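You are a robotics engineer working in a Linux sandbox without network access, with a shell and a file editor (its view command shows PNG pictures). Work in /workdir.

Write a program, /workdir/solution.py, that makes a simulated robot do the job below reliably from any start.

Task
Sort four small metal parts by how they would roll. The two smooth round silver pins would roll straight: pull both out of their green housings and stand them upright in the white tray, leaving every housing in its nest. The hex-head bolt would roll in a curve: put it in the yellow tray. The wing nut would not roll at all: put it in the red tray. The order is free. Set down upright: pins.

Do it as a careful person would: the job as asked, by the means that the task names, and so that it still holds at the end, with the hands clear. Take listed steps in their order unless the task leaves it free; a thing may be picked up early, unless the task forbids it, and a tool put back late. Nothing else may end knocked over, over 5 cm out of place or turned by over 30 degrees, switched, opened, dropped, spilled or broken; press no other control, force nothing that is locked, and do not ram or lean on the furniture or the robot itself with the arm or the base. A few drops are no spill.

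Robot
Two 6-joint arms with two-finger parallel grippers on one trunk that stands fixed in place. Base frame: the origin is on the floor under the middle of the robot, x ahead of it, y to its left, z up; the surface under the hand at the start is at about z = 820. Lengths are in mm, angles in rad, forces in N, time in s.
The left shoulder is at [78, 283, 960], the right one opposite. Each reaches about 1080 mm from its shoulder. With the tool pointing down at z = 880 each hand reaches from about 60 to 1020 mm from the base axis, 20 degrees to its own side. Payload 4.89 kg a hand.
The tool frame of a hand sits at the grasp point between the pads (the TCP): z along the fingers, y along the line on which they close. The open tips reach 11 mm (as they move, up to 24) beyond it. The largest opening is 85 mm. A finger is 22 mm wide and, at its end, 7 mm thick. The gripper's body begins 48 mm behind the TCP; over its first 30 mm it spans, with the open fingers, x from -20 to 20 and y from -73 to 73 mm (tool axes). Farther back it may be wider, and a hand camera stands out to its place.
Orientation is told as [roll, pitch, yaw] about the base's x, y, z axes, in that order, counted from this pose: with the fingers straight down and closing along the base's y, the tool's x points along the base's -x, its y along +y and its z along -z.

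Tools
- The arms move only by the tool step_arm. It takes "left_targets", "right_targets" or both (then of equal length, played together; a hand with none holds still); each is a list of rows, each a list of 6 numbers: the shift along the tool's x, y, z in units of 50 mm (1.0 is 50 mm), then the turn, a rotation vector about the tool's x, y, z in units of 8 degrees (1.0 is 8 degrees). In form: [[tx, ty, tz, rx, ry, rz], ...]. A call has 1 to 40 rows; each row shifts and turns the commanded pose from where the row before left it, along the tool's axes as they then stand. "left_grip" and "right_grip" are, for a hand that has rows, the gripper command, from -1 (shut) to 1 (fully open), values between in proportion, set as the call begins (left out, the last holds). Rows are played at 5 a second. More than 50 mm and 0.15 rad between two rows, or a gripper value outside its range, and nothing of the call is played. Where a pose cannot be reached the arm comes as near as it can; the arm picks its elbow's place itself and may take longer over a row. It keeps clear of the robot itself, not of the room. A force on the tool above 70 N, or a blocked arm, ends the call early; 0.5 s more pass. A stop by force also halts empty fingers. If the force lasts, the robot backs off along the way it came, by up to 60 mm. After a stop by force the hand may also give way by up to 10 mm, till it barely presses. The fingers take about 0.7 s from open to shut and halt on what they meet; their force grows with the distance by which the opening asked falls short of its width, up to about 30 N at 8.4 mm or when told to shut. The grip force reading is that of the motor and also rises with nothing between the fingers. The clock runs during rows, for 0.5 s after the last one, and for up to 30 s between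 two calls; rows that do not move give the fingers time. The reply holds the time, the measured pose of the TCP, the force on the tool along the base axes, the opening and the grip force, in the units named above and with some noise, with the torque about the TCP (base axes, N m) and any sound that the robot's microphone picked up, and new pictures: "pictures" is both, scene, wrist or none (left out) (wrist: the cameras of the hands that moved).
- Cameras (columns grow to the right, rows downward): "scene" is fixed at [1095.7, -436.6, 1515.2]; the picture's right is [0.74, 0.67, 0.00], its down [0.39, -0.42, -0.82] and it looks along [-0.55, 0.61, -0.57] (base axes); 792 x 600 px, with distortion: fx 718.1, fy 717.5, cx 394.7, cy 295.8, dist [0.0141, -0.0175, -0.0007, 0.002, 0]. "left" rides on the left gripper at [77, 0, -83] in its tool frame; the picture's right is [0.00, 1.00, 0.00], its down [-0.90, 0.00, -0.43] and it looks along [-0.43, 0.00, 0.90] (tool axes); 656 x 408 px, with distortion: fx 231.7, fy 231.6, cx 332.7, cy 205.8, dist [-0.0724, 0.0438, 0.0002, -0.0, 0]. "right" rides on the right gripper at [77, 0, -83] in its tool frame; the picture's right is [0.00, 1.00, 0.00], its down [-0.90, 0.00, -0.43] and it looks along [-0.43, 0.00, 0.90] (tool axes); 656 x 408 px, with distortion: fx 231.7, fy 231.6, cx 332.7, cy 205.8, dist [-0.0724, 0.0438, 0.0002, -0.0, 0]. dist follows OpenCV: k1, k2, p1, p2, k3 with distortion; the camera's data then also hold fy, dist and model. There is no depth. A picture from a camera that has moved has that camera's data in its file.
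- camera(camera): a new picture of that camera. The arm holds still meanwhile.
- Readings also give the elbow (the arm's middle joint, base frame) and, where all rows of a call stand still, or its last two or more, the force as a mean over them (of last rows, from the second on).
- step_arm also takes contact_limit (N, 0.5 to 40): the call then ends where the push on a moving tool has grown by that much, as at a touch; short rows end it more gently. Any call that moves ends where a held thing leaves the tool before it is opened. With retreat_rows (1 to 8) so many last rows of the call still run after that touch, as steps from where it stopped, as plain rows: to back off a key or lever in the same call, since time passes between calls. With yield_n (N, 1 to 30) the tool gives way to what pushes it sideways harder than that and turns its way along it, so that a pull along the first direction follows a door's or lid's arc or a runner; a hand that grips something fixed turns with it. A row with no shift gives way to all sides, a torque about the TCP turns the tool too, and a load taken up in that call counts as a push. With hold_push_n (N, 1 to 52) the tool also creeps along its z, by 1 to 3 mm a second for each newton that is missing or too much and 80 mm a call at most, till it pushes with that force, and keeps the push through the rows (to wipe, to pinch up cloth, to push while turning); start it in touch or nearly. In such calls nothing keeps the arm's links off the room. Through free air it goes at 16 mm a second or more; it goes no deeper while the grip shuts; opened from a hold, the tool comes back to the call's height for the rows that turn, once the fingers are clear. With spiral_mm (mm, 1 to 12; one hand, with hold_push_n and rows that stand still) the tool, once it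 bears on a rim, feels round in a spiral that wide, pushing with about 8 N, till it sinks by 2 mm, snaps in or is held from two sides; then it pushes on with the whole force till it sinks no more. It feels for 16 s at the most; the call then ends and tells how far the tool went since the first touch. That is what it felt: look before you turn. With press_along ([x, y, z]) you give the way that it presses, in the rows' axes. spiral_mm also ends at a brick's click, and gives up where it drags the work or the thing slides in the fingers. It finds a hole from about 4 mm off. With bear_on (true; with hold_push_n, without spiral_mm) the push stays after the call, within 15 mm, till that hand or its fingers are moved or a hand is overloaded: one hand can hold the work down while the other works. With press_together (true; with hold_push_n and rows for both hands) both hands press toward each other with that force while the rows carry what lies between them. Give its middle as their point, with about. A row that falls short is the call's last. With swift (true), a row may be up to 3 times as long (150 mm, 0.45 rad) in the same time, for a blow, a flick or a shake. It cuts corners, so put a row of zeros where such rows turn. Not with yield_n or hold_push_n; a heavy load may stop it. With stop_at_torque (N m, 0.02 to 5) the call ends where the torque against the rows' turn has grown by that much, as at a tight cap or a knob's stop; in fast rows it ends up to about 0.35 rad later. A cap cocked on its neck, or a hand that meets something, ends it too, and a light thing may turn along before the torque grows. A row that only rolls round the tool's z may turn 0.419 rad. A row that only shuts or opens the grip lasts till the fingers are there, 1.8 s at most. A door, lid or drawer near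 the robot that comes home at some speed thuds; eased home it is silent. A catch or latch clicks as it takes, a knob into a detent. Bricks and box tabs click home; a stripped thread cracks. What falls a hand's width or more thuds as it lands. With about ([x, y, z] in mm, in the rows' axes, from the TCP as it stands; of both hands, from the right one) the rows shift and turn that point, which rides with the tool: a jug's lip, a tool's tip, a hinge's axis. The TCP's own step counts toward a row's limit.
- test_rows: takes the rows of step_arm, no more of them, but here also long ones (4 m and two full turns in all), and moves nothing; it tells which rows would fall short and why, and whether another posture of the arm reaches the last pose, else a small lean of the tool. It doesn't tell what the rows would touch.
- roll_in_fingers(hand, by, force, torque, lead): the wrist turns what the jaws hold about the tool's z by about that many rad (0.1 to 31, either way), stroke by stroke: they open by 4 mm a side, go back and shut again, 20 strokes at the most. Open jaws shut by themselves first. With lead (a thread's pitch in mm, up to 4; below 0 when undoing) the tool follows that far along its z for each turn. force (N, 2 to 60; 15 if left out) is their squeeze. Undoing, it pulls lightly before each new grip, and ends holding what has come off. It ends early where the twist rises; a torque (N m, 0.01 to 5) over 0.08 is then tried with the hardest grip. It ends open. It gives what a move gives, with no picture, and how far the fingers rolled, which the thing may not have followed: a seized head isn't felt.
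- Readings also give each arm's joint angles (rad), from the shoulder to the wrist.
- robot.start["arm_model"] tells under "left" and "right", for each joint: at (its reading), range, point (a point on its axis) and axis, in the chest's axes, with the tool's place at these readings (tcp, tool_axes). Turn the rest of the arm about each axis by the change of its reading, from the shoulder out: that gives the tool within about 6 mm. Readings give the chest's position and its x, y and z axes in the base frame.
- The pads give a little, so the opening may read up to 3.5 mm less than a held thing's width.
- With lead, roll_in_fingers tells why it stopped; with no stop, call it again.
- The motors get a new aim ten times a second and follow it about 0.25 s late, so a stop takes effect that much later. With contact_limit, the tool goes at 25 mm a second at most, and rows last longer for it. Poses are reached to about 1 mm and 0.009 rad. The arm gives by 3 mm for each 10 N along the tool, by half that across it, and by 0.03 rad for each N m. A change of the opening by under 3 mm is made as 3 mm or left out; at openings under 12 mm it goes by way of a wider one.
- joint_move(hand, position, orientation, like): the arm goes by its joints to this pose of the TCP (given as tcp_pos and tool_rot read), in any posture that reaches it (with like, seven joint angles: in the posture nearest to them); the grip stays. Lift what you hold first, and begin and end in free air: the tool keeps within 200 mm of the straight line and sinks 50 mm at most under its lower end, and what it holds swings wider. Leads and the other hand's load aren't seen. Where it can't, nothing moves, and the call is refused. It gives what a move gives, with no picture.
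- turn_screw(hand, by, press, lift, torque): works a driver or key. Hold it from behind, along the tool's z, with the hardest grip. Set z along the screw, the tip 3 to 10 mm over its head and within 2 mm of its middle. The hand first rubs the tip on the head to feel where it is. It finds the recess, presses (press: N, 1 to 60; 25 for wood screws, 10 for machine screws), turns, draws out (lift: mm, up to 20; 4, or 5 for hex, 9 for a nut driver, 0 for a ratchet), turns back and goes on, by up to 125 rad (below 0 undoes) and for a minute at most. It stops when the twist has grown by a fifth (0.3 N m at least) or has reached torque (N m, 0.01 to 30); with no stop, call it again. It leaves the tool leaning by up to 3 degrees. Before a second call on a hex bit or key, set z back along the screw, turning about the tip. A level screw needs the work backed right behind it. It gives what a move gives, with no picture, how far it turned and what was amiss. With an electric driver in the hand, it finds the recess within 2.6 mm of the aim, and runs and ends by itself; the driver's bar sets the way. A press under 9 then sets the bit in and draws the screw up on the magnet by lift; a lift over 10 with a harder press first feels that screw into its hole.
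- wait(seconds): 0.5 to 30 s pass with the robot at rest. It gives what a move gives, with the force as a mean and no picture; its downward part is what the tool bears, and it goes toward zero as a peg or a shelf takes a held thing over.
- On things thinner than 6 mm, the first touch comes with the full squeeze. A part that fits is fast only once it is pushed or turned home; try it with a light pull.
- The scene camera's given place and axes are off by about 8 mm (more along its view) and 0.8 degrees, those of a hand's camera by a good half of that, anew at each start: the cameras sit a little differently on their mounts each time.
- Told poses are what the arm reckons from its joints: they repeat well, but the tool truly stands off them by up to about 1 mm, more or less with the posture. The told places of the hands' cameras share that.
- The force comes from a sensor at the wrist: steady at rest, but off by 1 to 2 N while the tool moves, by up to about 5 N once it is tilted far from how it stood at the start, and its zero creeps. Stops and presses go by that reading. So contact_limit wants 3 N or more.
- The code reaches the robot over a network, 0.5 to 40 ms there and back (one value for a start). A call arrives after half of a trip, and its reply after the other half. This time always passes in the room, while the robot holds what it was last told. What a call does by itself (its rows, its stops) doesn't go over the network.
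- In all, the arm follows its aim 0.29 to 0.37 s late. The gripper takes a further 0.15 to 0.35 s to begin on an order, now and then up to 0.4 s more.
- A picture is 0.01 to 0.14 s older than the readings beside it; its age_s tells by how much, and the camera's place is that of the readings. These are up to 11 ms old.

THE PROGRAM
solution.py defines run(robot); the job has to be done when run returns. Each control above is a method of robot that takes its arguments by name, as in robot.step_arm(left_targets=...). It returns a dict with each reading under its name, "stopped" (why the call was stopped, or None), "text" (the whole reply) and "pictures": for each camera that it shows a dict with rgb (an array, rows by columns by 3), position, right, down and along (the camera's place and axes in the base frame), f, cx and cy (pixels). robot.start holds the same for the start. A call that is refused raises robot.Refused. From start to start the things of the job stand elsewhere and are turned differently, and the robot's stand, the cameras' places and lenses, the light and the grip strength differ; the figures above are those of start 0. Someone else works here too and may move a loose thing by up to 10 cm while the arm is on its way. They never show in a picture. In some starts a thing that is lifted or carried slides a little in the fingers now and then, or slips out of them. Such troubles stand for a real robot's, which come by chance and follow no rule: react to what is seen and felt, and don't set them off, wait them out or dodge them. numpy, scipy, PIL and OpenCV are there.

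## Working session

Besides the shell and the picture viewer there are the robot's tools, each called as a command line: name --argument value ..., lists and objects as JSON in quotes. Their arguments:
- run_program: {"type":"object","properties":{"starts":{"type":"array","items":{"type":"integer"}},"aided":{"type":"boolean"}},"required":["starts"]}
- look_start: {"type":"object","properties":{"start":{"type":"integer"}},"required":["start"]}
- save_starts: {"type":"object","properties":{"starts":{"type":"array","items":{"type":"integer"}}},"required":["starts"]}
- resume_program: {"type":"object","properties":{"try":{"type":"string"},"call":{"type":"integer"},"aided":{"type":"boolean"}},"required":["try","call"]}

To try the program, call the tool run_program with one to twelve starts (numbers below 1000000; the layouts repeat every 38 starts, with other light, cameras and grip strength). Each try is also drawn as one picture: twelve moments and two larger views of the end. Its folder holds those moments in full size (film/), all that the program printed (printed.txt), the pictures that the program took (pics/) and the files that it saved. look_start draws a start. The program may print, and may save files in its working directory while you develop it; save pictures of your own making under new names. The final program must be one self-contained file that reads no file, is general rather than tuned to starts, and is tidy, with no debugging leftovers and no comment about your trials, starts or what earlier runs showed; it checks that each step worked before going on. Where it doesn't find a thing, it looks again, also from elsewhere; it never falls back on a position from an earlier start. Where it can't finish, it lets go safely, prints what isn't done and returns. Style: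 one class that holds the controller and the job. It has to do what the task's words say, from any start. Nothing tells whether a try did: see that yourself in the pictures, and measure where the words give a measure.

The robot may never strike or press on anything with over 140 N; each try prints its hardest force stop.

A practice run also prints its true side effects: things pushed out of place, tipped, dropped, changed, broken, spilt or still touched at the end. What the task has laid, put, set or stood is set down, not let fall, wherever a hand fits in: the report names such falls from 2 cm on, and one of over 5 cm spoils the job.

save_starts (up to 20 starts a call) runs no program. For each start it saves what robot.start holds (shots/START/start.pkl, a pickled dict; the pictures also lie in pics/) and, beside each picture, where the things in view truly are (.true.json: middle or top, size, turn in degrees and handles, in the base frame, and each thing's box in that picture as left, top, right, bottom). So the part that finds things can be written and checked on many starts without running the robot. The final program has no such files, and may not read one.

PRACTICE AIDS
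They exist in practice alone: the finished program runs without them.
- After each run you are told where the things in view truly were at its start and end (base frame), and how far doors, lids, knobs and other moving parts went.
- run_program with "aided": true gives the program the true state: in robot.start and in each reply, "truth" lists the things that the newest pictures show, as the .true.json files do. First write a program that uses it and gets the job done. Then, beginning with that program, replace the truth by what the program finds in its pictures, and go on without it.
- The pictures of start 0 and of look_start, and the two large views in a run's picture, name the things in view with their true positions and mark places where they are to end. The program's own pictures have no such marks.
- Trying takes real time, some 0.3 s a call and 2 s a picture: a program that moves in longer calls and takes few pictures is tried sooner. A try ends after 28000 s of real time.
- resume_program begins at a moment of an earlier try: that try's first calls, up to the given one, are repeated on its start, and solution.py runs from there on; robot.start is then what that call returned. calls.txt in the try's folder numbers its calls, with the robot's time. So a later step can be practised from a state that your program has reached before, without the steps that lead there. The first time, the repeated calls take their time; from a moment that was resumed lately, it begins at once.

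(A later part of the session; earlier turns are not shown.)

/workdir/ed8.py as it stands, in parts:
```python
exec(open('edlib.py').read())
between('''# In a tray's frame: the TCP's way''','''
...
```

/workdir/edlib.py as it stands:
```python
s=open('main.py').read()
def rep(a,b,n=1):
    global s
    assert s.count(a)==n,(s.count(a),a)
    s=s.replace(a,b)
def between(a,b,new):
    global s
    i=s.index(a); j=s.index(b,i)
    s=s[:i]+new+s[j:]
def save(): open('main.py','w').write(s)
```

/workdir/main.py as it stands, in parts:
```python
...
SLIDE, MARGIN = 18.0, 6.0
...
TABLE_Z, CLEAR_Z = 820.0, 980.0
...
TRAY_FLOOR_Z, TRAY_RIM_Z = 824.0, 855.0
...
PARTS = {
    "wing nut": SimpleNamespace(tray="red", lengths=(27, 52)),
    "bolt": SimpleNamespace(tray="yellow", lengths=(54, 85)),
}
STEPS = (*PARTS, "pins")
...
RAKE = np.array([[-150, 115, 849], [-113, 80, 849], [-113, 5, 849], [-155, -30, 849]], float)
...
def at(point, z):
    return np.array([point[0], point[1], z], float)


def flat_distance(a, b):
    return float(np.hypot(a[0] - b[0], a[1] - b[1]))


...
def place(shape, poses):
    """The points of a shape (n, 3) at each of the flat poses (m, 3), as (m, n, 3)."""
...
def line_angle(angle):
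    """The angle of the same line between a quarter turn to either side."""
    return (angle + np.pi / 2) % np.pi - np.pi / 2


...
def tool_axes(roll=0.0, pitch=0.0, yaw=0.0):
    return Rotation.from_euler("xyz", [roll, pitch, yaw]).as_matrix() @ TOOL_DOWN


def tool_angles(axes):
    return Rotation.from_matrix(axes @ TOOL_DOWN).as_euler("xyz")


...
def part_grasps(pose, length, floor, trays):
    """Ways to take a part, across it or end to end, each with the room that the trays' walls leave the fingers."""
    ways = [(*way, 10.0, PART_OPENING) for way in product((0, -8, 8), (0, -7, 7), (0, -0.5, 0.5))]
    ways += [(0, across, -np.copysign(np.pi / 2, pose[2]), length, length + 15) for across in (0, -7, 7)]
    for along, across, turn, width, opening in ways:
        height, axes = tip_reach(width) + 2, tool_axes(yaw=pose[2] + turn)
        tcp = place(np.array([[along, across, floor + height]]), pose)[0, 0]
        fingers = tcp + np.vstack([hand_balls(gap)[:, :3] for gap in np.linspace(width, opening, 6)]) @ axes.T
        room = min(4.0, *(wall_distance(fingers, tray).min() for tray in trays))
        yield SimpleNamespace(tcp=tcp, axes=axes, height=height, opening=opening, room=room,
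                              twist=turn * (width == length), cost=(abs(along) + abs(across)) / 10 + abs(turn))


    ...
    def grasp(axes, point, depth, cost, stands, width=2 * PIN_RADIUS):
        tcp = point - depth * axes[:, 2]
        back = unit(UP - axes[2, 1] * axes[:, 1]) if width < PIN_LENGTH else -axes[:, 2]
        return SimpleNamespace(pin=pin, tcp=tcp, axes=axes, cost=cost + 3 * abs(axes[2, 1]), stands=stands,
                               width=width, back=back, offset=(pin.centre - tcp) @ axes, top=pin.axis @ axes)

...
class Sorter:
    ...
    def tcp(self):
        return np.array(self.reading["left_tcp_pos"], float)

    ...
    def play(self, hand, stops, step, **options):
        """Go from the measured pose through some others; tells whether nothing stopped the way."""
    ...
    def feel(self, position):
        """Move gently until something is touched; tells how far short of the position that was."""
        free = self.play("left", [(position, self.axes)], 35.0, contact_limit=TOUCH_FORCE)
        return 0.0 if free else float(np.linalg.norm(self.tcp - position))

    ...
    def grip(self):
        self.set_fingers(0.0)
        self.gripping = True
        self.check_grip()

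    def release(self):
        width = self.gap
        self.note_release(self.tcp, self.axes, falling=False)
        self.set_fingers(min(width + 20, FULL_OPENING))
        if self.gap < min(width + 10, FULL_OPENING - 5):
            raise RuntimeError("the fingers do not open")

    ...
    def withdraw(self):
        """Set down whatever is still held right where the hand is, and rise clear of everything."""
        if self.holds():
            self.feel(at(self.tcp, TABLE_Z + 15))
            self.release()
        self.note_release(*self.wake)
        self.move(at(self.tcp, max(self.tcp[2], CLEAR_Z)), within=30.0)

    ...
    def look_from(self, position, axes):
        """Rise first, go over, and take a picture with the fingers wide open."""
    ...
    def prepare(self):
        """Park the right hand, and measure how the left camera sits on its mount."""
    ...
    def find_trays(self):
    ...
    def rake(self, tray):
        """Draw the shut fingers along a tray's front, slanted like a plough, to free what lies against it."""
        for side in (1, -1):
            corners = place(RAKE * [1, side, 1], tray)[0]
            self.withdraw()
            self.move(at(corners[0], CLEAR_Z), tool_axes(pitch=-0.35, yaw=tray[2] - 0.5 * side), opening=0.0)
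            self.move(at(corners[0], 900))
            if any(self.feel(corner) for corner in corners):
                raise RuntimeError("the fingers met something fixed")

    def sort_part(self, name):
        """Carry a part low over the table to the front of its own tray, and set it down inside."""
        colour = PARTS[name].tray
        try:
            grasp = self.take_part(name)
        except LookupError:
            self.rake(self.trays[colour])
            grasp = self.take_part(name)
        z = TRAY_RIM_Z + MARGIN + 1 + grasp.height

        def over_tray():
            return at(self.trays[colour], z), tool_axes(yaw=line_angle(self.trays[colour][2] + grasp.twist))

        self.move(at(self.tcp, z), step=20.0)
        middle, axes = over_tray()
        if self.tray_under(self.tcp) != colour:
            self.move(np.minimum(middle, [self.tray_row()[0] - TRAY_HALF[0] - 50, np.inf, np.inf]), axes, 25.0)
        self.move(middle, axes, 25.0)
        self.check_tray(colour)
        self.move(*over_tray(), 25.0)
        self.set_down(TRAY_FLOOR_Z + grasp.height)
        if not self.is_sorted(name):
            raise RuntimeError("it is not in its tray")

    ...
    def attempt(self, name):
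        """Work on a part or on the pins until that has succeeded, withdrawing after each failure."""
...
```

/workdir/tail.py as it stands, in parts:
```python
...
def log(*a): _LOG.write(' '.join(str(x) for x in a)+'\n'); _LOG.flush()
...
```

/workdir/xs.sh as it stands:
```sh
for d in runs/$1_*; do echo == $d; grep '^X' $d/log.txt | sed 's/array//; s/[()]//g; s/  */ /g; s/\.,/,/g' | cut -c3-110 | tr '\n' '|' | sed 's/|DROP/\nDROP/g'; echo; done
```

run_program --starts '[2107,2108,2109,2110]' --aided true

```text
start 2107: the program ran to its end; ended at 1124 s after 674 calls; force stops 0; side effects: bolt was dropped, not set down; bolt was let fall 5 cm into its place; picture: runs/029_start2107/film.png
truly, at the start (base frame, mm): short aluminium pin middle [871.0, 129.0, 911.0], turned -90.0 degrees; pass tray top [590.0, 5.0, 822.0], turned -90.0 degrees; short aluminium pin middle [972.0, 129.0, 911.0], turned -90.0 degrees; bolt middle [341.0, 220.0, 829.0], turned 37.0 degrees; hold tray middle [590.0, 145.0, 837.0], turned -90.0 degrees; wing nut middle [313.0, -111.0, 830.0], turned -142.0 degrees; reject tray middle [590.0, -135.0, 837.0], turned -90.0 degrees; inspect button middle [555.0, 262.0, 880.0], slid to -0.0 (shut 0.0, open 4.0); recipe dial middle [555.0, 317.0, 880.0], turned to -45.0 degrees (shut -45.0, open 45.0); beacon switch middle [555.0, 372.0, 880.0], turned to 90.0 degrees (shut 0.0, open 90.0); camera switch middle [555.0, 425.0, 880.0], turned to 90.0 degrees (shut 0.0, open 90.0); pass tray middle [590.0, 5.0, 837.0], turned -90.0 degrees; bearing housing middle [772.0, 129.0, 897.0], turned -91.0 degrees; pin block middle [585.0, -275.0, 832.0], turned 0.0 degrees; bearing housing middle [772.0, -136.0, 898.0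], turned -91.0 degrees; laptop power plug middle [540.0, -397.0, 865.0], turned 90.0 degrees
truly, at the end (base frame, mm): short aluminium pin middle [871.0, 129.0, 911.0], turned -90.0 degrees; pass tray top [590.0, 5.0, 822.0], turned -90.0 degrees; short aluminium pin middle [972.0, 129.0, 911.0], turned -90.0 degrees; bolt middle [429.0, -153.0, 826.0], turned 63.0 degrees; hold tray middle [591.0, 145.0, 837.0], turned -90.0 degrees; wing nut middle [450.0, -182.0, 825.0], turned 165.0 degrees; reject tray middle [591.0, -135.0, 837.0], turned -90.0 degrees; pass tray middle [590.0, 5.0, 837.0], turned -90.0 degrees; pin block middle [585.0, -275.0, 832.0], turned 0.0 degrees; bearing housing middle [772.0, -136.0, 898.0], turned -91.0 degrees; bearing housing middle [772.0, -218.0, 898.0], turned -90.0 degrees; bearing housing middle [772.0, -31.0, 897.0], turned -90.0 degrees; laptop power plug middle [540.0, -397.0, 865.0], turned 90.0 degrees; bearing housing middle [772.0, -298.0, 898.0], turned -90.0 degrees; bearing housing middle [772.0, 49.0, 897.0], turned -90.0 degrees; bearing housing middle [871.0, -136.0, 898.0], turned -90.0 degrees
truly, parts that move: inspect button slides from 0 (shut) to 4 (open) mm: -0 at the start, -0 to -0 on the way, -0 at the end; recipe dial turns from -45 (shut) to 45 (open) degrees: -45 at the start, -45 to -45 on the way, -45 at the end; beacon switch turns from 0 (shut) to 90 (open) degrees: 90 at the start, 90 to 90 on the way, 90 at the end; camera switch turns from 0 (shut) to 90 (open) degrees: 90 at the start, 90 to 90 on the way, 90 at the end
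the bolt was not found
the bolt was not found
the wing nut was not found
the wing nut was not found

start 2108: the program ran to its end; ended at 1310 s after 777 calls; force stops 0; side effects: none; picture: runs/029_start2108/film.png
truly, at the start (base frame, mm): short aluminium pin middle [921.0, 179.0, 911.0], turned -90.0 degrees; pass tray top [640.0, 55.0, 822.0], turned -90.0 degrees; short aluminium pin middle [1022.0, 179.0, 911.0], turned -90.0 degrees; bolt middle [495.0, 174.0, 829.0], turned 110.0 degrees; hold tray middle [640.0, 195.0, 837.0], turned -90.0 degrees; wing nut middle [444.0, -69.0, 830.0], turned 4.0 degrees; reject tray middle [640.0, -85.0, 837.0], turned -90.0 degrees; pin block middle [635.0, -225.0, 832.0], turned 0.0 degrees; inspect button middle [605.0, 312.0, 880.0], slid to -0.0 (shut 0.0, open 4.0); laptop power plug middle [590.0, -347.0, 865.0], turned 90.0 degrees; recipe dial middle [605.0, 367.0, 880.0], turned to -45.0 degrees (shut -45.0, open 45.0); pass tray middle [640.0, 55.0, 837.0], turned -90.0 degrees; bearing housing middle [822.0, -168.0, 898.0], turned -90.0 degrees; bearing housing middle [822.0, -86.0, 898.0], turned -91.0 degrees; beacon switch middle [605.0, 422.0, 880.0], turned to 90.0 degrees (shut 0.0, open 90.0); bearing housing middle [822.0, -248.0, 898.0], turned -90.0 degrees
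truly, at the end (base frame, mm): short aluminium pin middle [921.0, 179.0, 911.0], turned -90.0 degrees; pass tray top [640.0, 55.0, 822.0], turned -90.0 degrees; short aluminium pin middle [1022.0, 179.0, 911.0], turned -90.0 degrees; bolt middle [670.0, -67.0, 829.0], turned -167.0 degrees; hold tray middle [642.0, 195.0, 837.0], turned -90.0 degrees; wing nut middle [668.0, -118.0, 835.0], turned 92.0 degrees; reject tray middle [672.0, -77.0, 837.0], turned -89.0 degrees; pass tray middle [640.0, 55.0, 837.0], turned -90.0 degrees; pin block middle [635.0, -225.0, 832.0], turned 0.0 degrees; bearing housing middle [822.0, -86.0, 898.0], turned -91.0 degrees; bearing housing middle [822.0, -168.0, 898.0], turned -90.0 degrees; bearing housing middle [822.0, 19.0, 897.0], turned -90.0 degrees; laptop power plug middle [590.0, -347.0, 865.0], turned 90.0 degrees; bearing housing middle [822.0, -248.0, 898.0], turned -90.0 degrees; bearing housing middle [822.0, 99.0, 897.0], turned -90.0 degrees; bearing housing middle [921.0, -86.0, 898.0], turned -90.0 degrees
truly, parts that move: inspect button slides from 0 (shut) to 4 (open) mm: -0 at the start, -0 to -0 on the way, -0 at the end; recipe dial turns from -45 (shut) to 45 (open) degrees: -45 at the start, -45 to -45 on the way, -45 at the end; beacon switch turns from 0 (shut) to 90 (open) degrees: 90 at the start, 90 to 90 on the way, 90 at the end; camera switch turns from 0 (shut) to 90 (open) degrees: 90 at the start, 90 to 90 on the way, 90 at the end
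wing nut: the fingers are empty
the bolt was not found
the bolt was not found
wing nut: it is not in its tray

start 2109: the program ran to its end; ended at 756 s after 451 calls; force stops 0; side effects: bolt was dropped, not set down; bolt was let fall 6 cm into its place; wing nut was let fall 2 cm into its place; picture: runs/029_start2109/film.png
truly, at the start (base frame, mm): short aluminium pin middle [871.0, 179.0, 911.0], turned -90.0 degrees; pass tray top [590.0, 55.0, 822.0], turned -90.0 degrees; short aluminium pin middle [972.0, 179.0, 911.0], turned -90.0 degrees; bolt middle [454.0, 354.0, 829.0], turned -163.0 degrees; hold tray middle [571.0, 208.0, 839.0], turned 81.0 degrees; wing nut middle [305.0, -51.0, 830.0], turned -178.0 degrees; reject tray middle [590.0, -85.0, 837.0], turned -90.0 degrees; inspect button middle [555.0, 312.0, 880.0], slid to -0.0 (shut 0.0, open 4.0); recipe dial middle [555.0, 367.0, 880.0], turned to -45.0 degrees (shut -45.0, open 45.0); pin block middle [585.0, -225.0, 832.0], turned 0.0 degrees; beacon switch middle [555.0, 422.0, 880.0], turned to 90.0 degrees (shut 0.0, open 90.0); bearing housing middle [772.0, -86.0, 898.0], turned -91.0 degrees; bearing housing middle [772.0, -168.0, 898.0], turned -90.0 degrees; laptop power plug middle [540.0, -347.0, 865.0], turned 90.0 degrees; bearing housing middle [772.0, -248.0, 898.0], turned -90.0 degrees; pass tray middle [590.0, 55.0, 837.0], turned -90.0 degrees
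truly, at the end (base frame, mm): short aluminium pin middle [871.0, 179.0, 911.0], turned -90.0 degrees; pass tray top [590.0, 55.0, 822.0], turned -90.0 degrees; short aluminium pin middle [972.0, 179.0, 911.0], turned -90.0 degrees; bolt middle [432.0, -105.0, 828.0], turned -121.0 degrees; hold tray middle [571.0, 208.0, 839.0], turned 81.0 degrees; wing nut middle [429.0, -84.0, 830.0], turned -93.0 degrees; reject tray middle [592.0, -85.0, 837.0], turned -90.0 degrees; pass tray middle [590.0, 55.0, 837.0], turned -90.0 degrees; pin block middle [585.0, -225.0, 832.0], turned 0.0 degrees; bearing housing middle [772.0, -86.0, 898.0], turned -91.0 degrees; bearing housing middle [772.0, -168.0, 898.0], turned -90.0 degrees; bearing housing middle [772.0, 19.0, 897.0], turned -90.0 degrees; laptop power plug middle [540.0, -347.0, 865.0], turned 90.0 degrees; bearing housing middle [772.0, -248.0, 898.0], turned -90.0 degrees; bearing housing middle [772.0, 99.0, 897.0], turned -90.0 degrees; bearing housing middle [871.0, -86.0, 898.0], turned -90.0 degrees
truly, parts that move: inspect button slides from 0 (shut) to 4 (open) mm: -0 at the start, -0 to -0 on the way, -0 at the end; recipe dial turns from -45 (shut) to 45 (open) degrees: -45 at the start, -45 to -45 on the way, -45 at the end; beacon switch turns from 0 (shut) to 90 (open) degrees: 90 at the start, 90 to 90 on the way, 90 at the end; camera switch turns from 0 (shut) to 90 (open) degrees: 90 at the start, 90 to 90 on the way, 90 at the end
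the bolt was not found
the bolt was not found
the wing nut was not found
the wing nut was not found

start 2110: the program ran to its end; ended at 1723 s after 1027 calls; force stops 0; side effects: bolt was let fall 3 cm into its place; picture: runs/029_start2110/film.png
truly, at the start (base frame, mm): short aluminium pin middle [871.0, 79.0, 911.0], turned -90.0 degrees; pass tray top [590.0, -45.0, 822.0], turned -90.0 degrees; short aluminium pin middle [972.0, 79.0, 911.0], turned -90.0 degrees; bolt middle [308.0, 65.0, 829.0], turned -28.0 degrees; hold tray middle [590.0, 95.0, 837.0], turned -90.0 degrees; wing nut middle [391.0, -112.0, 830.0], turned -38.0 degrees; reject tray middle [590.0, -185.0, 837.0], turned -90.0 degrees; bearing housing middle [772.0, -268.0, 898.0], turned -90.0 degrees; bearing housing middle [772.0, -348.0, 898.0], turned -90.0 degrees; pin block middle [585.0, -325.0, 832.0], turned 0.0 degrees; laptop power plug middle [540.0, -447.0, 865.0], turned 90.0 degrees; bearing housing middle [772.0, -186.0, 898.0], turned -91.0 degrees; inspect button middle [555.0, 212.0, 880.0], slid to -0.0 (shut 0.0, open 4.0); recipe dial middle [555.0, 267.0, 880.0], turned to -45.0 degrees (shut -45.0, open 45.0); beacon switch middle [555.0, 322.0, 880.0], turned to 90.0 degrees (shut 0.0, open 90.0); camera data plug middle [540.0, -533.0, 877.0], turned 90.0 degrees
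truly, at the end (base frame, mm): short aluminium pin middle [871.0, 79.0, 911.0], turned -90.0 degrees; pass tray top [590.0, -45.0, 822.0], turned -90.0 degrees; short aluminium pin middle [972.0, 79.0, 911.0], turned -90.0 degrees; bolt middle [445.0, -240.0, 826.0], turned 168.0 degrees; hold tray middle [597.0, 96.0, 837.0], turned -91.0 degrees; wing nut middle [442.0, -226.0, 826.0], turned -9.0 degrees; reject tray middle [596.0, -186.0, 837.0], turned -90.0 degrees; pass tray middle [590.0, -45.0, 837.0], turned -90.0 degrees; pin block middle [585.0, -325.0, 832.0], turned 0.0 degrees; bearing housing middle [772.0, -186.0, 898.0], turned -91.0 degrees; bearing housing middle [772.0, -268.0, 898.0], turned -90.0 degrees; bearing housing middle [772.0, -81.0, 897.0], turned -90.0 degrees; laptop power plug middle [540.0, -447.0, 865.0], turned 90.0 degrees; bearing housing middle [772.0, -348.0, 898.0], turned -90.0 degrees; bearing housing middle [772.0, -2.0, 897.0], turned -90.0 degrees; bearing housing middle [871.0, -186.0, 898.0], turned -90.0 degrees
truly, parts that move: inspect button slides from 0 (shut) to 4 (open) mm: -0 at the start, -0 to -0 on the way, -0 at the end; recipe dial turns from -45 (shut) to 45 (open) degrees: -45 at the start, -45 to -45 on the way, -45 at the end; beacon switch turns from 0 (shut) to 90 (open) degrees: 90 at the start, 90 to 90 on the way, 90 at the end; camera switch turns from 0 (shut) to 90 (open) degrees: 90 at the start, 90 to 90 on the way, 90 at the end
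bolt: it is no longer where it was
bolt: the fingers are empty
the bolt was not found
the bolt was not found
wing nut: the hand does not reach its place
wing nut: the hand does not reach its place
wing nut: the hand does not reach its place
wing nut: the hand does not reach its place
wing nut: the hand does not reach its place
wing nut: the hand does not reach its place
wing nut: the hand does not reach its place
wing nut: the hand does not reach its place
wing nut: the hand does not reach its place
wing nut: the hand does not reach its place
wing nut: the hand does not reach its place
wing nut: the hand does not reach its place
```

```bash
cd /workdir && bash xs.sh 029
```

```text
== runs/029_start2107
DROP bolt [[-110, 15, 848.], 7, 74]|RAKED|END 95s [[ -2, -0, 833.], 0, 0] tray [ 0.5 -0.5 0.6]
DROP wing nut [[-106, 1, 830.], 82, 0]|END 38s [[ 0, -7, 834.], 1, 0] tray [ 0. -0.1 0.2]
DROP bolt [[-161, 26, 826.], -30, 119]|END 28s [[ -4, 0, 830.], 4, 119] tray [ 0.5 -0.4 0. ]
DROP wing nut [[-109, -9, 830.], -59, 0]|RAKED|END 75s [[ -3, 1, 834.], 0, 0] tray [0. 0.7 0. ]
DROP bolt [[-108, -17, 844.], 36, 125]|RAKED|RAKED|END 205s [[-110, 28, 844.], -20, 122] tray [ 1.5 -0.1 0. ]
DROP wing nut [[ -2, 1, 834.], 0, 0]|END 31s [[ -6, 0, 834.], 0, 0] tray [ 0.5 -0.3 -0.4]
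DROP wing nut [[-101, -8, 830.], -75, 0]|RAKED|END 79s [[ -3, 0, 834.], 0, 0] tray [ 0.5 -0.3 0. ]
DROP wing nut [[-122, -10, 825.], -15, 114]|RAKED|RAKED|END 205s [[-142, -50, 825.], -15, 114] tray [ 0. -0.2 -0.2]|
== runs/029_start2108
trouble bolt the fingers are empty
DROP bolt [[-182, -58, 829.], -85, 0]|END 32s [[ -2, 1, 833.], -2, 0] tray [ 0.5 -0.2 -0.2]|trouble wing nut the fingers are empty
DROP wing nut [[-111, 1, 830.], 70, 0]|RAKED|END 78s [[ 6, 8, 829.], 0, 114] tray [0. 0.6 0.2]
DROP bolt [[-166, 0, 826.], -64, 120]|END 31s [[ 2, -1, 830.], -4, 120] tray [ 1. -0.5 -1.1]
DROP wing nut [[-107, 80, 825.], -82, 114]|END 43s [[ 0, -8, 829.], -2, 114] tray [-0.5 0.2 -0.4]
DROP bolt [[-114, 27, 827.], -77, 60]|END 40s [[ 2, 8, 831.], -6, 60] tray [ 0.5 -0.9 -1.3]|trouble wing nut the fingers are empty
DROP wing nut [[-116, 31, 830.], -71, 0]|END 73s [[ 8, 14, 829.], 32, 114] tray [ 3. 1.9 -0.2]|trouble bolt the fingers are empty
DROP bolt [[ 10, 2, 829.], 51, 172]|END 40s [[ 0, 1, 829.], 0, 172] tray [-0.5 -0.1 0.2]|trouble wing nut the fingers are empty
DROP wing nut [[ 30, 10, 829.], -30, 114]|END 28s [[ 2, 8, 829.], -1, 114] tray [-0.5 0.6 -0.2]
DROP bolt [[-122, 12, 828.], 25, 60]|END 31s [[ -0, -1, 832.], 1, 60] tray [ 0. -0.4 -0.9]|trouble wing nut the fingers are empty
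DROP wing nut [[-49, 20, 829.], 1, 114]|END 27s [[ 2, 5, 829.], 0, 114] tray [1.5 1.2 0.2]
DROP bolt [[-108, -17, 845.], -3, 62]|RAKED|RAKED|END 208s [[-106, 29, 845.], -29, 48] tray [ 1.5 -0.3 -0. ]
DROP wing nut [[-99, -13, 830.], -73, 0]|END 103s [[ 26, -35, 835.], -88, 14] tray [25. 4.7 1.3]|
== runs/029_start2109
DROP bolt [[-109, 9, 845.], 4, 68]|RAKED|RAKED|END 208s [[-102, 42, 845.], -38, 91] tray [ 2. -1. 0.9]|trouble wing nut the fingers are empty
DROP wing nut [[-212, 18, 830.], -36, 0]|END 28s [[ -2, 0, 834.], 0, 0] tray [0.5 0.8 0. ]
DROP wing nut [[ -0, -1, 834.], 0, 0]|END 31s [[ -4, -1, 834.], 1, 0] tray [ 1.5 -0.7 0. ]|trouble wing nut the fingers are empty
DROP wing nut [[-103, 21, 830.], 77, 0]|END 40s [[ 0, -1, 834.], 71, 0] tray [-0.5 -0.7 0. ]
DROP wing nut [[-124, 3, 830.], -76, 0]|RAKED|RAKED|END 215s [[-162, -1, 830.], 87, 0] tray [ 0. -0.2 0.2]|
== runs/029_start2110
DROP bolt [[-104, 1, 849.], -9, 57]|RAKED|END 151s [[ -2, -1, 830.], 4, 119] tray [ 0.5 -0.2 0. ]
DROP wing nut [[-114, 30, 825.], -59, 114]|END 37s [[ -4, -11, 829.], 29, 114] tray [1. 0.3 0. ]|trouble bolt the fingers are empty
DROP bolt [[-20, 4, 832.], 17, 60]|END 25s [[ -8, -1, 832.], 3, 60] tray [-0.5 0.4 -0. ]
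DROP wing nut [[-132, -37, 825.], 45, 114]|END 31s [[ 4, -6, 829.], 0, 114] tray [ 0.5 0.9 -0.2]
DROP bolt [[-130, 18, 827.], 65, 60]|END 29s [[ 0, -0, 831.], -5, 60] tray [ 2.5 0.2 -0.4]
DROP wing nut [[-131, -9, 826.], -47, 90]|END 30s [[ 1, -2, 830.], 0, 90] tray [ 1.5 -0.2 0. ]
DROP bolt [[-106, -12, 845.], 12, 53]|RAKED|RAKED|END 206s [[-102, 24, 845.], -40, 77] tray [ 3. -0.6 -0.2]
DROP wing nut [[ 2, -2, 830.], 0, 90]|END 38s [[ 2, -1, 830.], 3, 90] tray [2. 0.5 1.1]
DROP wing nut [[-118, -4, 825.], -35, 114]|END 767s [[-151, -42, 826.], -9, 90] tray [0. 0.8 0.2]|
```

```bash
cd /workdir && awk '/X DROP wing nut \[\(array\(\[-118/{f=1} f' runs/029_start2110/log.txt | grep -v "^LOOK" | sed -n 1,34p | cut -c1-200
```

```text
X DROP wing nut [(array([-118.,   -4.,  825.]), -35, 114)]
t959 move [ 470.   50. 1080.] [ 0. 15.  0.] err [0.  0.9 0.4] F [0.0, -0.4, -0.3] gap 85.2 0.1 
    find_islands []
t962 move [ 430.  270. 1000.] [ 0. 15.  0.] err [-0.6 -0.2  1.2] F [0.3, 0.6, 0.5] gap 85.2 0.1 
    find_islands []
t966 move [ 430. -170. 1000.] [ 0. 15.  0.] err [ 2.2 -0.4 -3.4] F [-0.6, 0.5, -0.3] gap 85.2 0.1 
    find_islands []
t968 move [ 430.   50. 1000.] [ 0. 15.  0.] err [-0.4  1.5 -0.7] F [-0.2, 0.1, 0.1] gap 85.2 0.0 
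    find_islands []
t971 move [ 637.5  -43.3 1000. ] [0. 0. 0.] err [ 0.  -1.4  0.6] F [-0.3, -0.6, -0.2] gap 85.2 0.0 
    find_islands []
t974 move [ 644.    96.2 1000. ] [0. 0. 0.] err [-0.3  0.2  0.5] F [-1.0, -0.4, -0.2] gap 85.2 0.0 
    find_islands []
t977 move [ 643.  -183.3 1000. ] [0. 0. 0.] err [ 1.5 -1.  -0.1] F [-0.1, -0.7, -0.2] gap 85.2 0.1 
    find_islands []
t980 move [ 330. -250.  950.] [ 0. 15.  0.] err [-0.3  1.1  0.6] F [0.3, 0.5, 0.3] gap 85.2 0.0 
    find_islands []
t983 move [330. -50. 950.] [ 0. 15.  0.] err [-0.9  0.1 -0.7] F [-0.3, 0.1, 0.6] gap 85.2 0.1 
    find_islands []
t985 move [330. 150. 950.] [ 0. 15.  0.] err [-0.4 -0.6  0.8] F [0.4, -0.2, 0.4] gap 85.2 0.0 
    find_islands []
t988 move [330. 350. 950.] [ 0. 15.  0.] err [-0.2  0.2  1.3] F [-0.3, 0.1, 0.8] gap 85.2 0.0 
    find_islands []
t989 move [329.8 350.2 980. ] [ 0. 15.  0.] err [0.4 0.1 0.4] F [-0.5, 0.6, 0.0] gap 85.2 0.0 
t992 move [442.6 -68.8 980. ] [ -0. -20. -28.] err [-0.7 -0.1  0.7] F [-1.0, -1.5, -0.5] gap 0.0 29.2 
t994 move [442.6 -68.8 900. ] [  0. -20. -28.] err [ 1.1 -0.8 -0.2] F [-0.8, -1.9, 0.7] gap 0.0 29.1 
t996 feel [442.6 -68.8 849. ] [ -0. -20. -28.] err [-0.6  0.1  0.1] F [-1.0, -2.2, -0.3] gap 0.0 28.3 
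t999 feel [ 479.7 -103.7  849. ] [ -0. -20. -28.] err [-0.5  0.1 -0.5] F [-0.6, -1.1, -0.8] gap 0.0 28.4 
t1003 feel [ 480.  -178.7  849. ] [ -0. -20. -28.] err [-0.3 -0.3  0.5] F [-1.2, -1.6, -0.1] gap 0.0 29.0 
t1006 feel [ 438.1 -213.8  849. ] [ -0. -20. -28.] err [0.2 0.2 0.2] F [-0.8, -1.3, 0.3] gap 0.0 28.8 
t1007 move [ 438.3 -213.6  980. ] [ -0. -20. -28.] err [-0.3  0.5  0.1] F [-1.1, -1.2, -0.4] gap 0.0 28.6 
t1010 move [ 443.4 -298.8  980. ] [ -0. -20.  29.] err [-0.2  4.  -0.5] F [0.0, -1.0, -0.6] gap 0.0 29.3 
t1010 move [ 443.4 -298.8  980. ] [ -0. -20.  29.] err [-0.1  4.1 -0.4] F [0.1, -1.3, -0.7] gap 0.0 28.6 
t1011 move [ 443.4 -298.8  980. ] [ -0. -20.  29.] err [-0.1  4.1 -0.3] F [0.2, -1.2, -0.6] gap 0.0 29.0 
```

```bash
cd /workdir && cat > ed9.py <<'E'
exec(open('edlib.py').read())
rep('''    "wing nut": SimpleNamespace(tray="red", lengths=(27, 52)),
    "bolt": SimpleNamespace(tray="yellow", lengths=(54, 85)),
''','''    "wing nut": SimpleNamespace(tray="red", lengths=(27, 52), broadside=False),
    "bolt": SimpleNamespace(tray="yellow", lengths=(54, 85), broadside=True),
''')
rep('''                              twist=turn * (width == length), cost=''','''                              endwise=width == length, cost=''')
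rep('''        z = TRAY_RIM_Z + MARGIN + 1 + grasp.height

        def over_tray():
            return at(self.trays[colour], z), tool_axes(yaw=line_angle(self.trays[colour][2] + grasp.twist))
''','''        z = TRAY_RIM_Z + MARGIN + 1 + grasp.height
        twist = np.copysign(np.pi / 2, tool_angles(grasp.axes)[2]) * (grasp.endwise != PARTS[name].broadside)

        def over_tray():
            return at(self.trays[colour], z), tool_axes(yaw=self.trays[colour][2] + twist)
''')
rep('''            self.move(at(corners[0], CLEAR_Z), tool_axes(pitch=-0.35, yaw=tray[2] - 0.5 * side), opening=0.0)
            self.move(at(corners[0], 900))
''','''            self.move(at(corners[0], CLEAR_Z), axes, opening=0.0, within=20.0)
            self.move(at(corners[0], 900), axes, within=10.0)
''')
rep('''            corners = place(RAKE * [1, side, 1], tray)[0]
''','''            corners, axes = place(RAKE * [1, side, 1], tray)[0], tool_axes(pitch=-0.35, yaw=tray[2] - 0.5 * side)
''')
save()
E
python3 ed9.py
cat > job_wall.py <<'E'
def JOB(d):
    rng=np.random.default_rng(int(d.tcp[0]*10)+2); d.prepare(); d.find_trays()
    rk=d.rake; mv=d.move; name='bolt'; st={'on':False}
    def rake(t): rk(t); log('X RAKED')
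    def show():
        d.look_from(at(T,1000)-[40,0,0],tool_axes()); return [((np.array(t['centre'])-at(T,0)).round(),round(np.degrees(line_angle(np.radians(t['yaw']))))) for t in d.truth if t['name']==name]
    def move(p,*a,**k):
        if st['on'] and d.gripping and flat_distance(p,T)<3 and flat_distance(d.tcp,T)>120:
            st['on']=False; x=rng.uniform(-128,-100); mv(at(T,p[2])+[x,0,0]); d.gripping=False
            d.play('left',[(d.tcp+[60,0,0],d.axes)],25.0,left_grip=2*(d.gap+7)/85-1); d.withdraw()
            log('X DROP',PARTS[name].broadside,round(x),show()); raise RuntimeError('injected')
        return mv(p,*a,**k)
    d.rake=rake; d.move=move
    d.attempt('wing nut')
    for n in range(10):
        PARTS[name].broadside=n%3>0
        d.withdraw(); d.find_trays(); T=d.trays['yellow']; st['on']=True; t0=d.reading['time_s']
        d.attempt(name); d.withdraw(); r=show()
        log('X END %.0fs'%(d.reading['time_s']-t0),r,'tray',(d.trays['yellow']-T)*[1,1,57])
        if not r: return
        c,yaw=r[0]; c=c+at(T,0)
        try:
            mv(at(c,930),tool_axes(yaw=np.radians(yaw)),opening=30.0); d.feel(at(c,max(c[2]+16,847))); d.grip(); mv(at(d.tcp,925))
            mv(at(T,925)-[200,0,0],tool_axes(yaw=rng.uniform(-1.4,1.4))); d.feel(at(d.tcp,850)); d.release()
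        except RuntimeError as e: log('X reset',e)
E
cat main.py tail.py job_wall.py > solution.py
```

```text
(no output)
```

run_program --starts '[2111,2112,2113,2114]' --aided true

```text
start 2111: the program ran to its end; ended at 3289 s after 2065 calls; force stops 0; side effects: none; picture: runs/030_start2111/film.png
truly, at the start (base frame, mm): short aluminium pin middle [871.0, 179.0, 911.0], turned -90.0 degrees; pass tray top [590.0, 55.0, 822.0], turned -90.0 degrees; short aluminium pin middle [972.0, 179.0, 911.0], turned -90.0 degrees; bolt middle [246.0, 193.0, 829.0], turned -112.0 degrees; hold tray middle [590.0, 195.0, 837.0], turned -90.0 degrees; wing nut middle [405.0, 5.0, 830.0], turned 1.0 degrees; reject tray middle [590.0, -85.0, 837.0], turned -90.0 degrees; inspect button middle [555.0, 312.0, 880.0], slid to -0.0 (shut 0.0, open 4.0); recipe dial middle [555.0, 367.0, 880.0], turned to -45.0 degrees (shut -45.0, open 45.0); beacon switch middle [555.0, 422.0, 880.0], turned to 90.0 degrees (shut 0.0, open 90.0); camera switch middle [555.0, 475.0, 880.0], turned to 90.0 degrees (shut 0.0, open 90.0); bearing housing middle [772.0, 179.0, 897.0], turned -91.0 degrees; pass tray middle [590.0, 55.0, 837.0], turned -90.0 degrees; bearing housing middle [772.0, 98.0, 897.0], turned -90.0 degrees
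truly, at the end (base frame, mm): short aluminium pin middle [871.0, 179.0, 911.0], turned -90.0 degrees; pass tray top [602.0, 56.0, 822.0], turned -94.0 degrees; short aluminium pin middle [972.0, 179.0, 911.0], turned -90.0 degrees; bolt middle [544.0, 217.0, 830.0], turned 104.0 degrees; hold tray middle [622.0, 206.0, 837.0], turned -92.0 degrees; wing nut middle [587.0, -86.0, 834.0], turned -1.0 degrees; reject tray middle [590.0, -85.0, 837.0], turned -90.0 degrees; inspect button middle [555.0, 312.0, 880.0], slid to -0.0 (shut 0.0, open 4.0); recipe dial middle [555.0, 367.0, 880.0], turned to -45.0 degrees (shut -45.0, open 45.0); pass tray middle [602.0, 56.0, 837.0], turned -94.0 degrees; beacon switch middle [555.0, 422.0, 880.0], turned to 90.0 degrees (shut 0.0, open 90.0); bearing housing middle [772.0, 179.0, 897.0], turned -91.0 degrees; bearing housing middle [772.0, 98.0, 897.0], turned -90.0 degrees; camera switch middle [555.0, 475.0, 880.0], turned to 90.0 degrees (shut 0.0, open 90.0); bearing housing middle [772.0, 19.0, 897.0], turned -90.0 degrees; bearing housing middle [871.0, 179.0, 897.0], turned -90.0 degrees
truly, parts that move: inspect button slides from 0 (shut) to 4 (open) mm: -0 at the start, -0 to -0 on the way, -0 at the end; recipe dial turns from -45 (shut) to 45 (open) degrees: -45 at the start, -45 to -45 on the way, -45 at the end; beacon switch turns from 0 (shut) to 90 (open) degrees: 90 at the start, 90 to 90 on the way, 90 at the end; camera switch turns from 0 (shut) to 90 (open) degrees: 90 at the start, 90 to 90 on the way, 90 at the end
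bolt: injected
bolt: the fingers met something fixed
bolt: the fingers met something fixed
bolt: the fingers met something fixed
bolt: the fingers met something fixed
bolt: the fingers met something fixed
bolt: injected
bolt: the fingers met something fixed
bolt: the fingers met something fixed
bolt: the fingers met something fixed
bolt: the fingers met something fixed
bolt: the fingers met something fixed
bolt: the fingers met something fixed
bolt: the fingers met something fixed
bolt: the fingers met something fixed
bolt: the fingers met something fixed
bolt: the fingers met something fixed
bolt: the fingers met something fixed
bolt: the fingers met something fixed
bolt: the fingers met something fixed
bolt: the fingers met something fixed
bolt: the fingers are empty
bolt: the fingers met something fixed
bolt: the fingers met something fixed
bolt: a finger landed on something
bolt: injected
bolt: the fingers met something fixed
bolt: the fingers met something fixed
bolt: the fingers met something fixed
bolt: the fingers met something fixed
bolt: the fingers met something fixed
bolt: the fingers met something fixed
bolt: the fingers met something fixed
bolt: the fingers met something fixed
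bolt: the fingers met something fixed
bolt: the fingers met something fixed
bolt: the fingers met something fixed
bolt: the fingers met something fixed
bolt: the fingers met something fixed
bolt: the fingers met something fixed
bolt: a finger landed on something
bolt: the fingers met something fixed
bolt: the fingers met something fixed
bolt: the fingers met something fixed
bolt: the fingers met something fixed
bolt: the fingers met something fixed
bolt: the fingers met something fixed
bolt: the fingers met something fixed
bolt: the fingers met something fixed
bolt: the fingers met something fixed
bolt: the fingers met something fixed
bolt: the fingers met something fixed
bolt: the fingers met something fixed
bolt: the fingers met something fixed
bolt: the fingers met something fixed
bolt: the fingers met something fixed
bolt: the fingers met something fixed
bolt: the fingers met something fixed
bolt: the fingers met something fixed
bolt: the fingers met something fixed

start 2112: the program ran to its end; ended at 2249 s after 1330 calls; force stops 5, the hardest at 70 N; side effects: bolt was let fall 4 cm into its place; picture: runs/030_start2112/film.png
truly, at the start (base frame, mm): short aluminium pin middle [871.0, 129.0, 911.0], turned -90.0 degrees; pass tray top [590.0, 5.0, 822.0], turned -90.0 degrees; short aluminium pin middle [972.0, 129.0, 911.0], turned -90.0 degrees; bolt middle [459.0, 274.0, 829.0], turned -4.0 degrees; hold tray middle [590.0, 145.0, 837.0], turned -90.0 degrees; wing nut middle [433.0, -56.0, 830.0], turned 172.0 degrees; reject tray middle [590.0, -135.0, 837.0], turned -90.0 degrees; recipe dial middle [555.0, 317.0, 880.0], turned to -45.0 degrees (shut -45.0, open 45.0); inspect button middle [555.0, 262.0, 880.0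], slid to -0.0 (shut 0.0, open 4.0); beacon switch middle [555.0, 372.0, 880.0], turned to 90.0 degrees (shut 0.0, open 90.0); camera switch middle [555.0, 425.0, 880.0], turned to 90.0 degrees (shut 0.0, open 90.0); pin block middle [585.0, -275.0, 832.0], turned 0.0 degrees; laptop power plug middle [540.0, -397.0, 865.0], turned 90.0 degrees; bearing housing middle [772.0, -218.0, 898.0], turned -90.0 degrees; bearing housing middle [772.0, -136.0, 898.0], turned -91.0 degrees; bearing housing middle [772.0, 129.0, 897.0], turned -91.0 degrees
truly, at the end (base frame, mm): short aluminium pin middle [871.0, 129.0, 911.0], turned -90.0 degrees; pass tray top [602.0, 4.0, 822.0], turned -93.0 degrees; short aluminium pin middle [972.0, 129.0, 911.0], turned -90.0 degrees; bolt middle [547.0, 142.0, 831.0], turned 97.0 degrees; hold tray middle [622.0, 138.0, 837.0], turned -89.0 degrees; wing nut middle [586.0, -135.0, 834.0], turned 180.0 degrees; reject tray middle [590.0, -135.0, 837.0], turned -90.0 degrees; inspect button middle [555.0, 262.0, 880.0], slid to -0.0 (shut 0.0, open 4.0); pass tray middle [602.0, 4.0, 837.0], turned -93.0 degrees; recipe dial middle [555.0, 317.0, 880.0], turned to -45.0 degrees (shut -45.0, open 45.0); bearing housing middle [772.0, 129.0, 897.0], turned -91.0 degrees; beacon switch middle [555.0, 372.0, 880.0], turned to 90.0 degrees (shut 0.0, open 90.0); bearing housing middle [772.0, 48.0, 897.0], turned -90.0 degrees; camera switch middle [555.0, 425.0, 880.0], turned to 90.0 degrees (shut 0.0, open 90.0); bearing housing middle [772.0, -31.0, 897.0], turned -90.0 degrees; bearing housing middle [871.0, 129.0, 897.0], turned -90.0 degrees
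truly, parts that move: recipe dial turns from -45 (shut) to 45 (open) degrees: -45 at the start, -45 to -45 on the way, -45 at the end; inspect button slides from 0 (shut) to 4 (open) mm: -0 at the start, -0 to -0 on the way, -0 at the end; beacon switch turns from 0 (shut) to 90 (open) degrees: 90 at the start, 90 to 90 on the way, 90 at the end; camera switch turns from 0 (shut) to 90 (open) degrees: 90 at the start, 90 to 90 on the way, 90 at the end
bolt: the fingers are empty
bolt: injected
bolt: injected
bolt: injected
bolt: injected
bolt: the fingers are empty
bolt: injected
bolt: a finger landed on something
bolt: a finger landed on something
bolt: a finger landed on something
bolt: a finger landed on something
bolt: a finger landed on something
bolt: a finger landed on something
bolt: the fingers met something fixed
bolt: a finger landed on something
bolt: a finger landed on something
bolt: a finger landed on something
bolt: a finger landed on something
bolt: the fingers met something fixed
bolt: the hand does not reach its place
bolt: a finger landed on something
bolt: a finger landed on something
bolt: the fingers met something fixed
bolt: a finger landed on something
bolt: a finger landed on something
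bolt: a finger landed on something
bolt: a finger landed on something
bolt: the fingers met something fixed
bolt: the fingers met something fixed
bolt: a finger landed on something
bolt: the fingers met something fixed
bolt: the fingers met something fixed
bolt: the fingers met something fixed
bolt: the hand does not reach its place
bolt: a finger landed on something
bolt: a finger landed on something
bolt: a finger landed on something
bolt: the fingers met something fixed
bolt: the fingers met something fixed
bolt: the fingers met something fixed
bolt: the fingers met something fixed
bolt: the fingers met something fixed

start 2113: the program ran to its end; ended at 1852 s after 1130 calls; force stops 6, the hardest at 70 N; side effects: bolt was let fall 5 cm into its place; picture: runs/030_start2113/film.png
truly, at the start (base frame, mm): short aluminium pin middle [871.0, 129.0, 911.0], turned -90.0 degrees; pass tray top [590.0, 5.0, 822.0], turned -90.0 degrees; short aluminium pin middle [972.0, 129.0, 911.0], turned -90.0 degrees; bolt middle [343.0, 37.0, 829.0], turned 159.0 degrees; hold tray middle [590.0, 145.0, 837.0], turned -90.0 degrees; wing nut middle [344.0, -59.0, 830.0], turned -46.0 degrees; reject tray middle [590.0, -135.0, 837.0], turned -90.0 degrees; inspect button middle [555.0, 262.0, 880.0], slid to -0.0 (shut 0.0, open 4.0); recipe dial middle [555.0, 317.0, 880.0], turned to -45.0 degrees (shut -45.0, open 45.0); beacon switch middle [555.0, 372.0, 880.0], turned to 90.0 degrees (shut 0.0, open 90.0); camera switch middle [555.0, 425.0, 880.0], turned to 90.0 degrees (shut 0.0, open 90.0); bearing housing middle [772.0, 129.0, 897.0], turned -91.0 degrees; pass tray middle [590.0, 5.0, 837.0], turned -90.0 degrees; bearing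 housing middle [772.0, 49.0, 897.0], turned -90.0 degrees; pin block middle [585.0, -275.0, 832.0], turned 0.0 degrees; laptop power plug middle [540.0, -397.0, 865.0], turned 90.0 degrees
truly, at the end (base frame, mm): short aluminium pin middle [871.0, 129.0, 911.0], turned -90.0 degrees; pass tray top [604.0, -1.0, 822.0], turned -91.0 degrees; short aluminium pin middle [972.0, 129.0, 911.0], turned -90.0 degrees; bolt middle [653.0, 125.0, 833.0], turned 13.0 degrees; hold tray middle [608.0, 136.0, 837.0], turned -89.0 degrees; wing nut middle [588.0, -134.0, 834.0], turned -1.0 degrees; reject tray middle [590.0, -135.0, 837.0], turned -90.0 degrees; inspect button middle [555.0, 262.0, 880.0], slid to -0.0 (shut 0.0, open 4.0); bearing housing middle [772.0, 129.0, 897.0], turned -91.0 degrees; pass tray middle [604.0, -1.0, 837.0], turned -91.0 degrees; bearing housing middle [772.0, 49.0, 897.0], turned -90.0 degrees; recipe dial middle [555.0, 317.0, 880.0], turned to -45.0 degrees (shut -45.0, open 45.0); bearing housing middle [772.0, -31.0, 897.0], turned -90.0 degrees; beacon switch middle [555.0, 372.0, 880.0], turned to 90.0 degrees (shut 0.0, open 90.0); bearing housing middle [871.0, 129.0, 897.0], turned -90.0 degrees; bearing housing middle [871.0, 49.0, 897.0], turned -90.0 degrees
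truly, parts that move: inspect button slides from 0 (shut) to 4 (open) mm: -0 at the start, -0 to -0 on the way, -0 at the end; recipe dial turns from -45 (shut) to 45 (open) degrees: -45 at the start, -45 to -45 on the way, -45 at the end; beacon switch turns from 0 (shut) to 90 (open) degrees: 90 at the start, 90 to 90 on the way, 90 at the end; camera switch turns from 0 (shut) to 90 (open) degrees: 90 at the start, 90 to 90 on the way, 90 at the end
bolt: the fingers are empty
the bolt was not found
bolt: the hand does not reach its place
bolt: the fingers met something fixed
the bolt was not found
bolt: the fingers met something fixed
bolt: the fingers met something fixed
bolt: the fingers met something fixed
bolt: the fingers met something fixed
bolt: the fingers met something fixed
bolt: the fingers met something fixed
bolt: the fingers met something fixed
bolt: the fingers met something fixed
bolt: the hand does not reach its place
bolt: the fingers met something fixed
bolt: the fingers met something fixed
bolt: the fingers met something fixed
bolt: the fingers met something fixed
bolt: the fingers met something fixed
bolt: the fingers met something fixed
bolt: the hand does not reach its place
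bolt: the fingers met something fixed
bolt: the fingers met something fixed
bolt: the fingers are empty
bolt: the fingers are empty
bolt: injected
bolt: the fingers are empty
bolt: injected
bolt: injected
bolt: injected

start 2114: the program ran to its end; ended at 1451 s after 896 calls; force stops 0; side effects: none; picture: runs/030_start2114/film.png
truly, at the start (base frame, mm): short aluminium pin middle [871.0, 179.0, 911.0], turned -90.0 degrees; pass tray top [590.0, 55.0, 822.0], turned -90.0 degrees; short aluminium pin middle [972.0, 179.0, 911.0], turned -90.0 degrees; bolt middle [255.0, -49.0, 829.0], turned -60.0 degrees; hold tray middle [590.0, 195.0, 837.0], turned -90.0 degrees; wing nut middle [350.0, -51.0, 830.0], turned 2.0 degrees; reject tray middle [590.0, -85.0, 837.0], turned -90.0 degrees; inspect button middle [555.0, 312.0, 880.0], slid to -0.0 (shut 0.0, open 4.0); recipe dial middle [555.0, 367.0, 880.0], turned to -45.0 degrees (shut -45.0, open 45.0); beacon switch middle [555.0, 422.0, 880.0], turned to 90.0 degrees (shut 0.0, open 90.0); bearing housing middle [772.0, 179.0, 897.0], turned -91.0 degrees; camera switch middle [555.0, 475.0, 880.0], turned to 90.0 degrees (shut 0.0, open 90.0); bearing housing middle [772.0, 99.0, 897.0], turned -90.0 degrees; pin block middle [585.0, -225.0, 832.0], turned 0.0 degrees; laptop power plug middle [540.0, -347.0, 865.0], turned 90.0 degrees; bearing housing middle [772.0, -168.0, 898.0], turned -90.0 degrees
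truly, at the end (base frame, mm): short aluminium pin middle [871.0, 179.0, 911.0], turned -90.0 degrees; pass tray top [598.0, 56.0, 822.0], turned -93.0 degrees; short aluminium pin middle [972.0, 179.0, 911.0], turned -90.0 degrees; bolt middle [401.0, 204.0, 848.0], turned 42.0 degrees; hold tray middle [604.0, 203.0, 837.0], turned -89.0 degrees; wing nut middle [590.0, -84.0, 834.0], turned 0.0 degrees; reject tray middle [590.0, -85.0, 837.0], turned -90.0 degrees; inspect button middle [555.0, 312.0, 880.0], slid to -0.0 (shut 0.0, open 4.0); recipe dial middle [555.0, 367.0, 880.0], turned to -45.0 degrees (shut -45.0, open 45.0); pass tray middle [598.0, 56.0, 837.0], turned -93.0 degrees; beacon switch middle [555.0, 422.0, 880.0], turned to 90.0 degrees (shut 0.0, open 90.0); camera switch middle [555.0, 475.0, 880.0], turned to 90.0 degrees (shut 0.0, open 90.0); bearing housing middle [772.0, 179.0, 897.0], turned -91.0 degrees; camera data plug middle [540.0, -433.0, 877.0], turned 90.0 degrees; bearing housing middle [772.0, 99.0, 897.0], turned -90.0 degrees; laptop power plug middle [540.0, -347.0, 865.0], turned 90.0 degrees
truly, parts that move: inspect button slides from 0 (shut) to 4 (open) mm: -0 at the start, -0 to -0 on the way, -0 at the end; recipe dial turns from -45 (shut) to 45 (open) degrees: -45 at the start, -45 to -45 on the way, -45 at the end; beacon switch turns from 0 (shut) to 90 (open) degrees: 90 at the start, 90 to 90 on the way, 90 at the end; camera switch turns from 0 (shut) to 90 (open) degrees: 90 at the start, 90 to 90 on the way, 90 at the end
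bolt: injected
bolt: injected
bolt: injected
bolt: injected
bolt: it is no longer where it was
the bolt was not found
the bolt was not found
the bolt was not found
the bolt was not found
the bolt was not found
the bolt was not found
the bolt was not found
```

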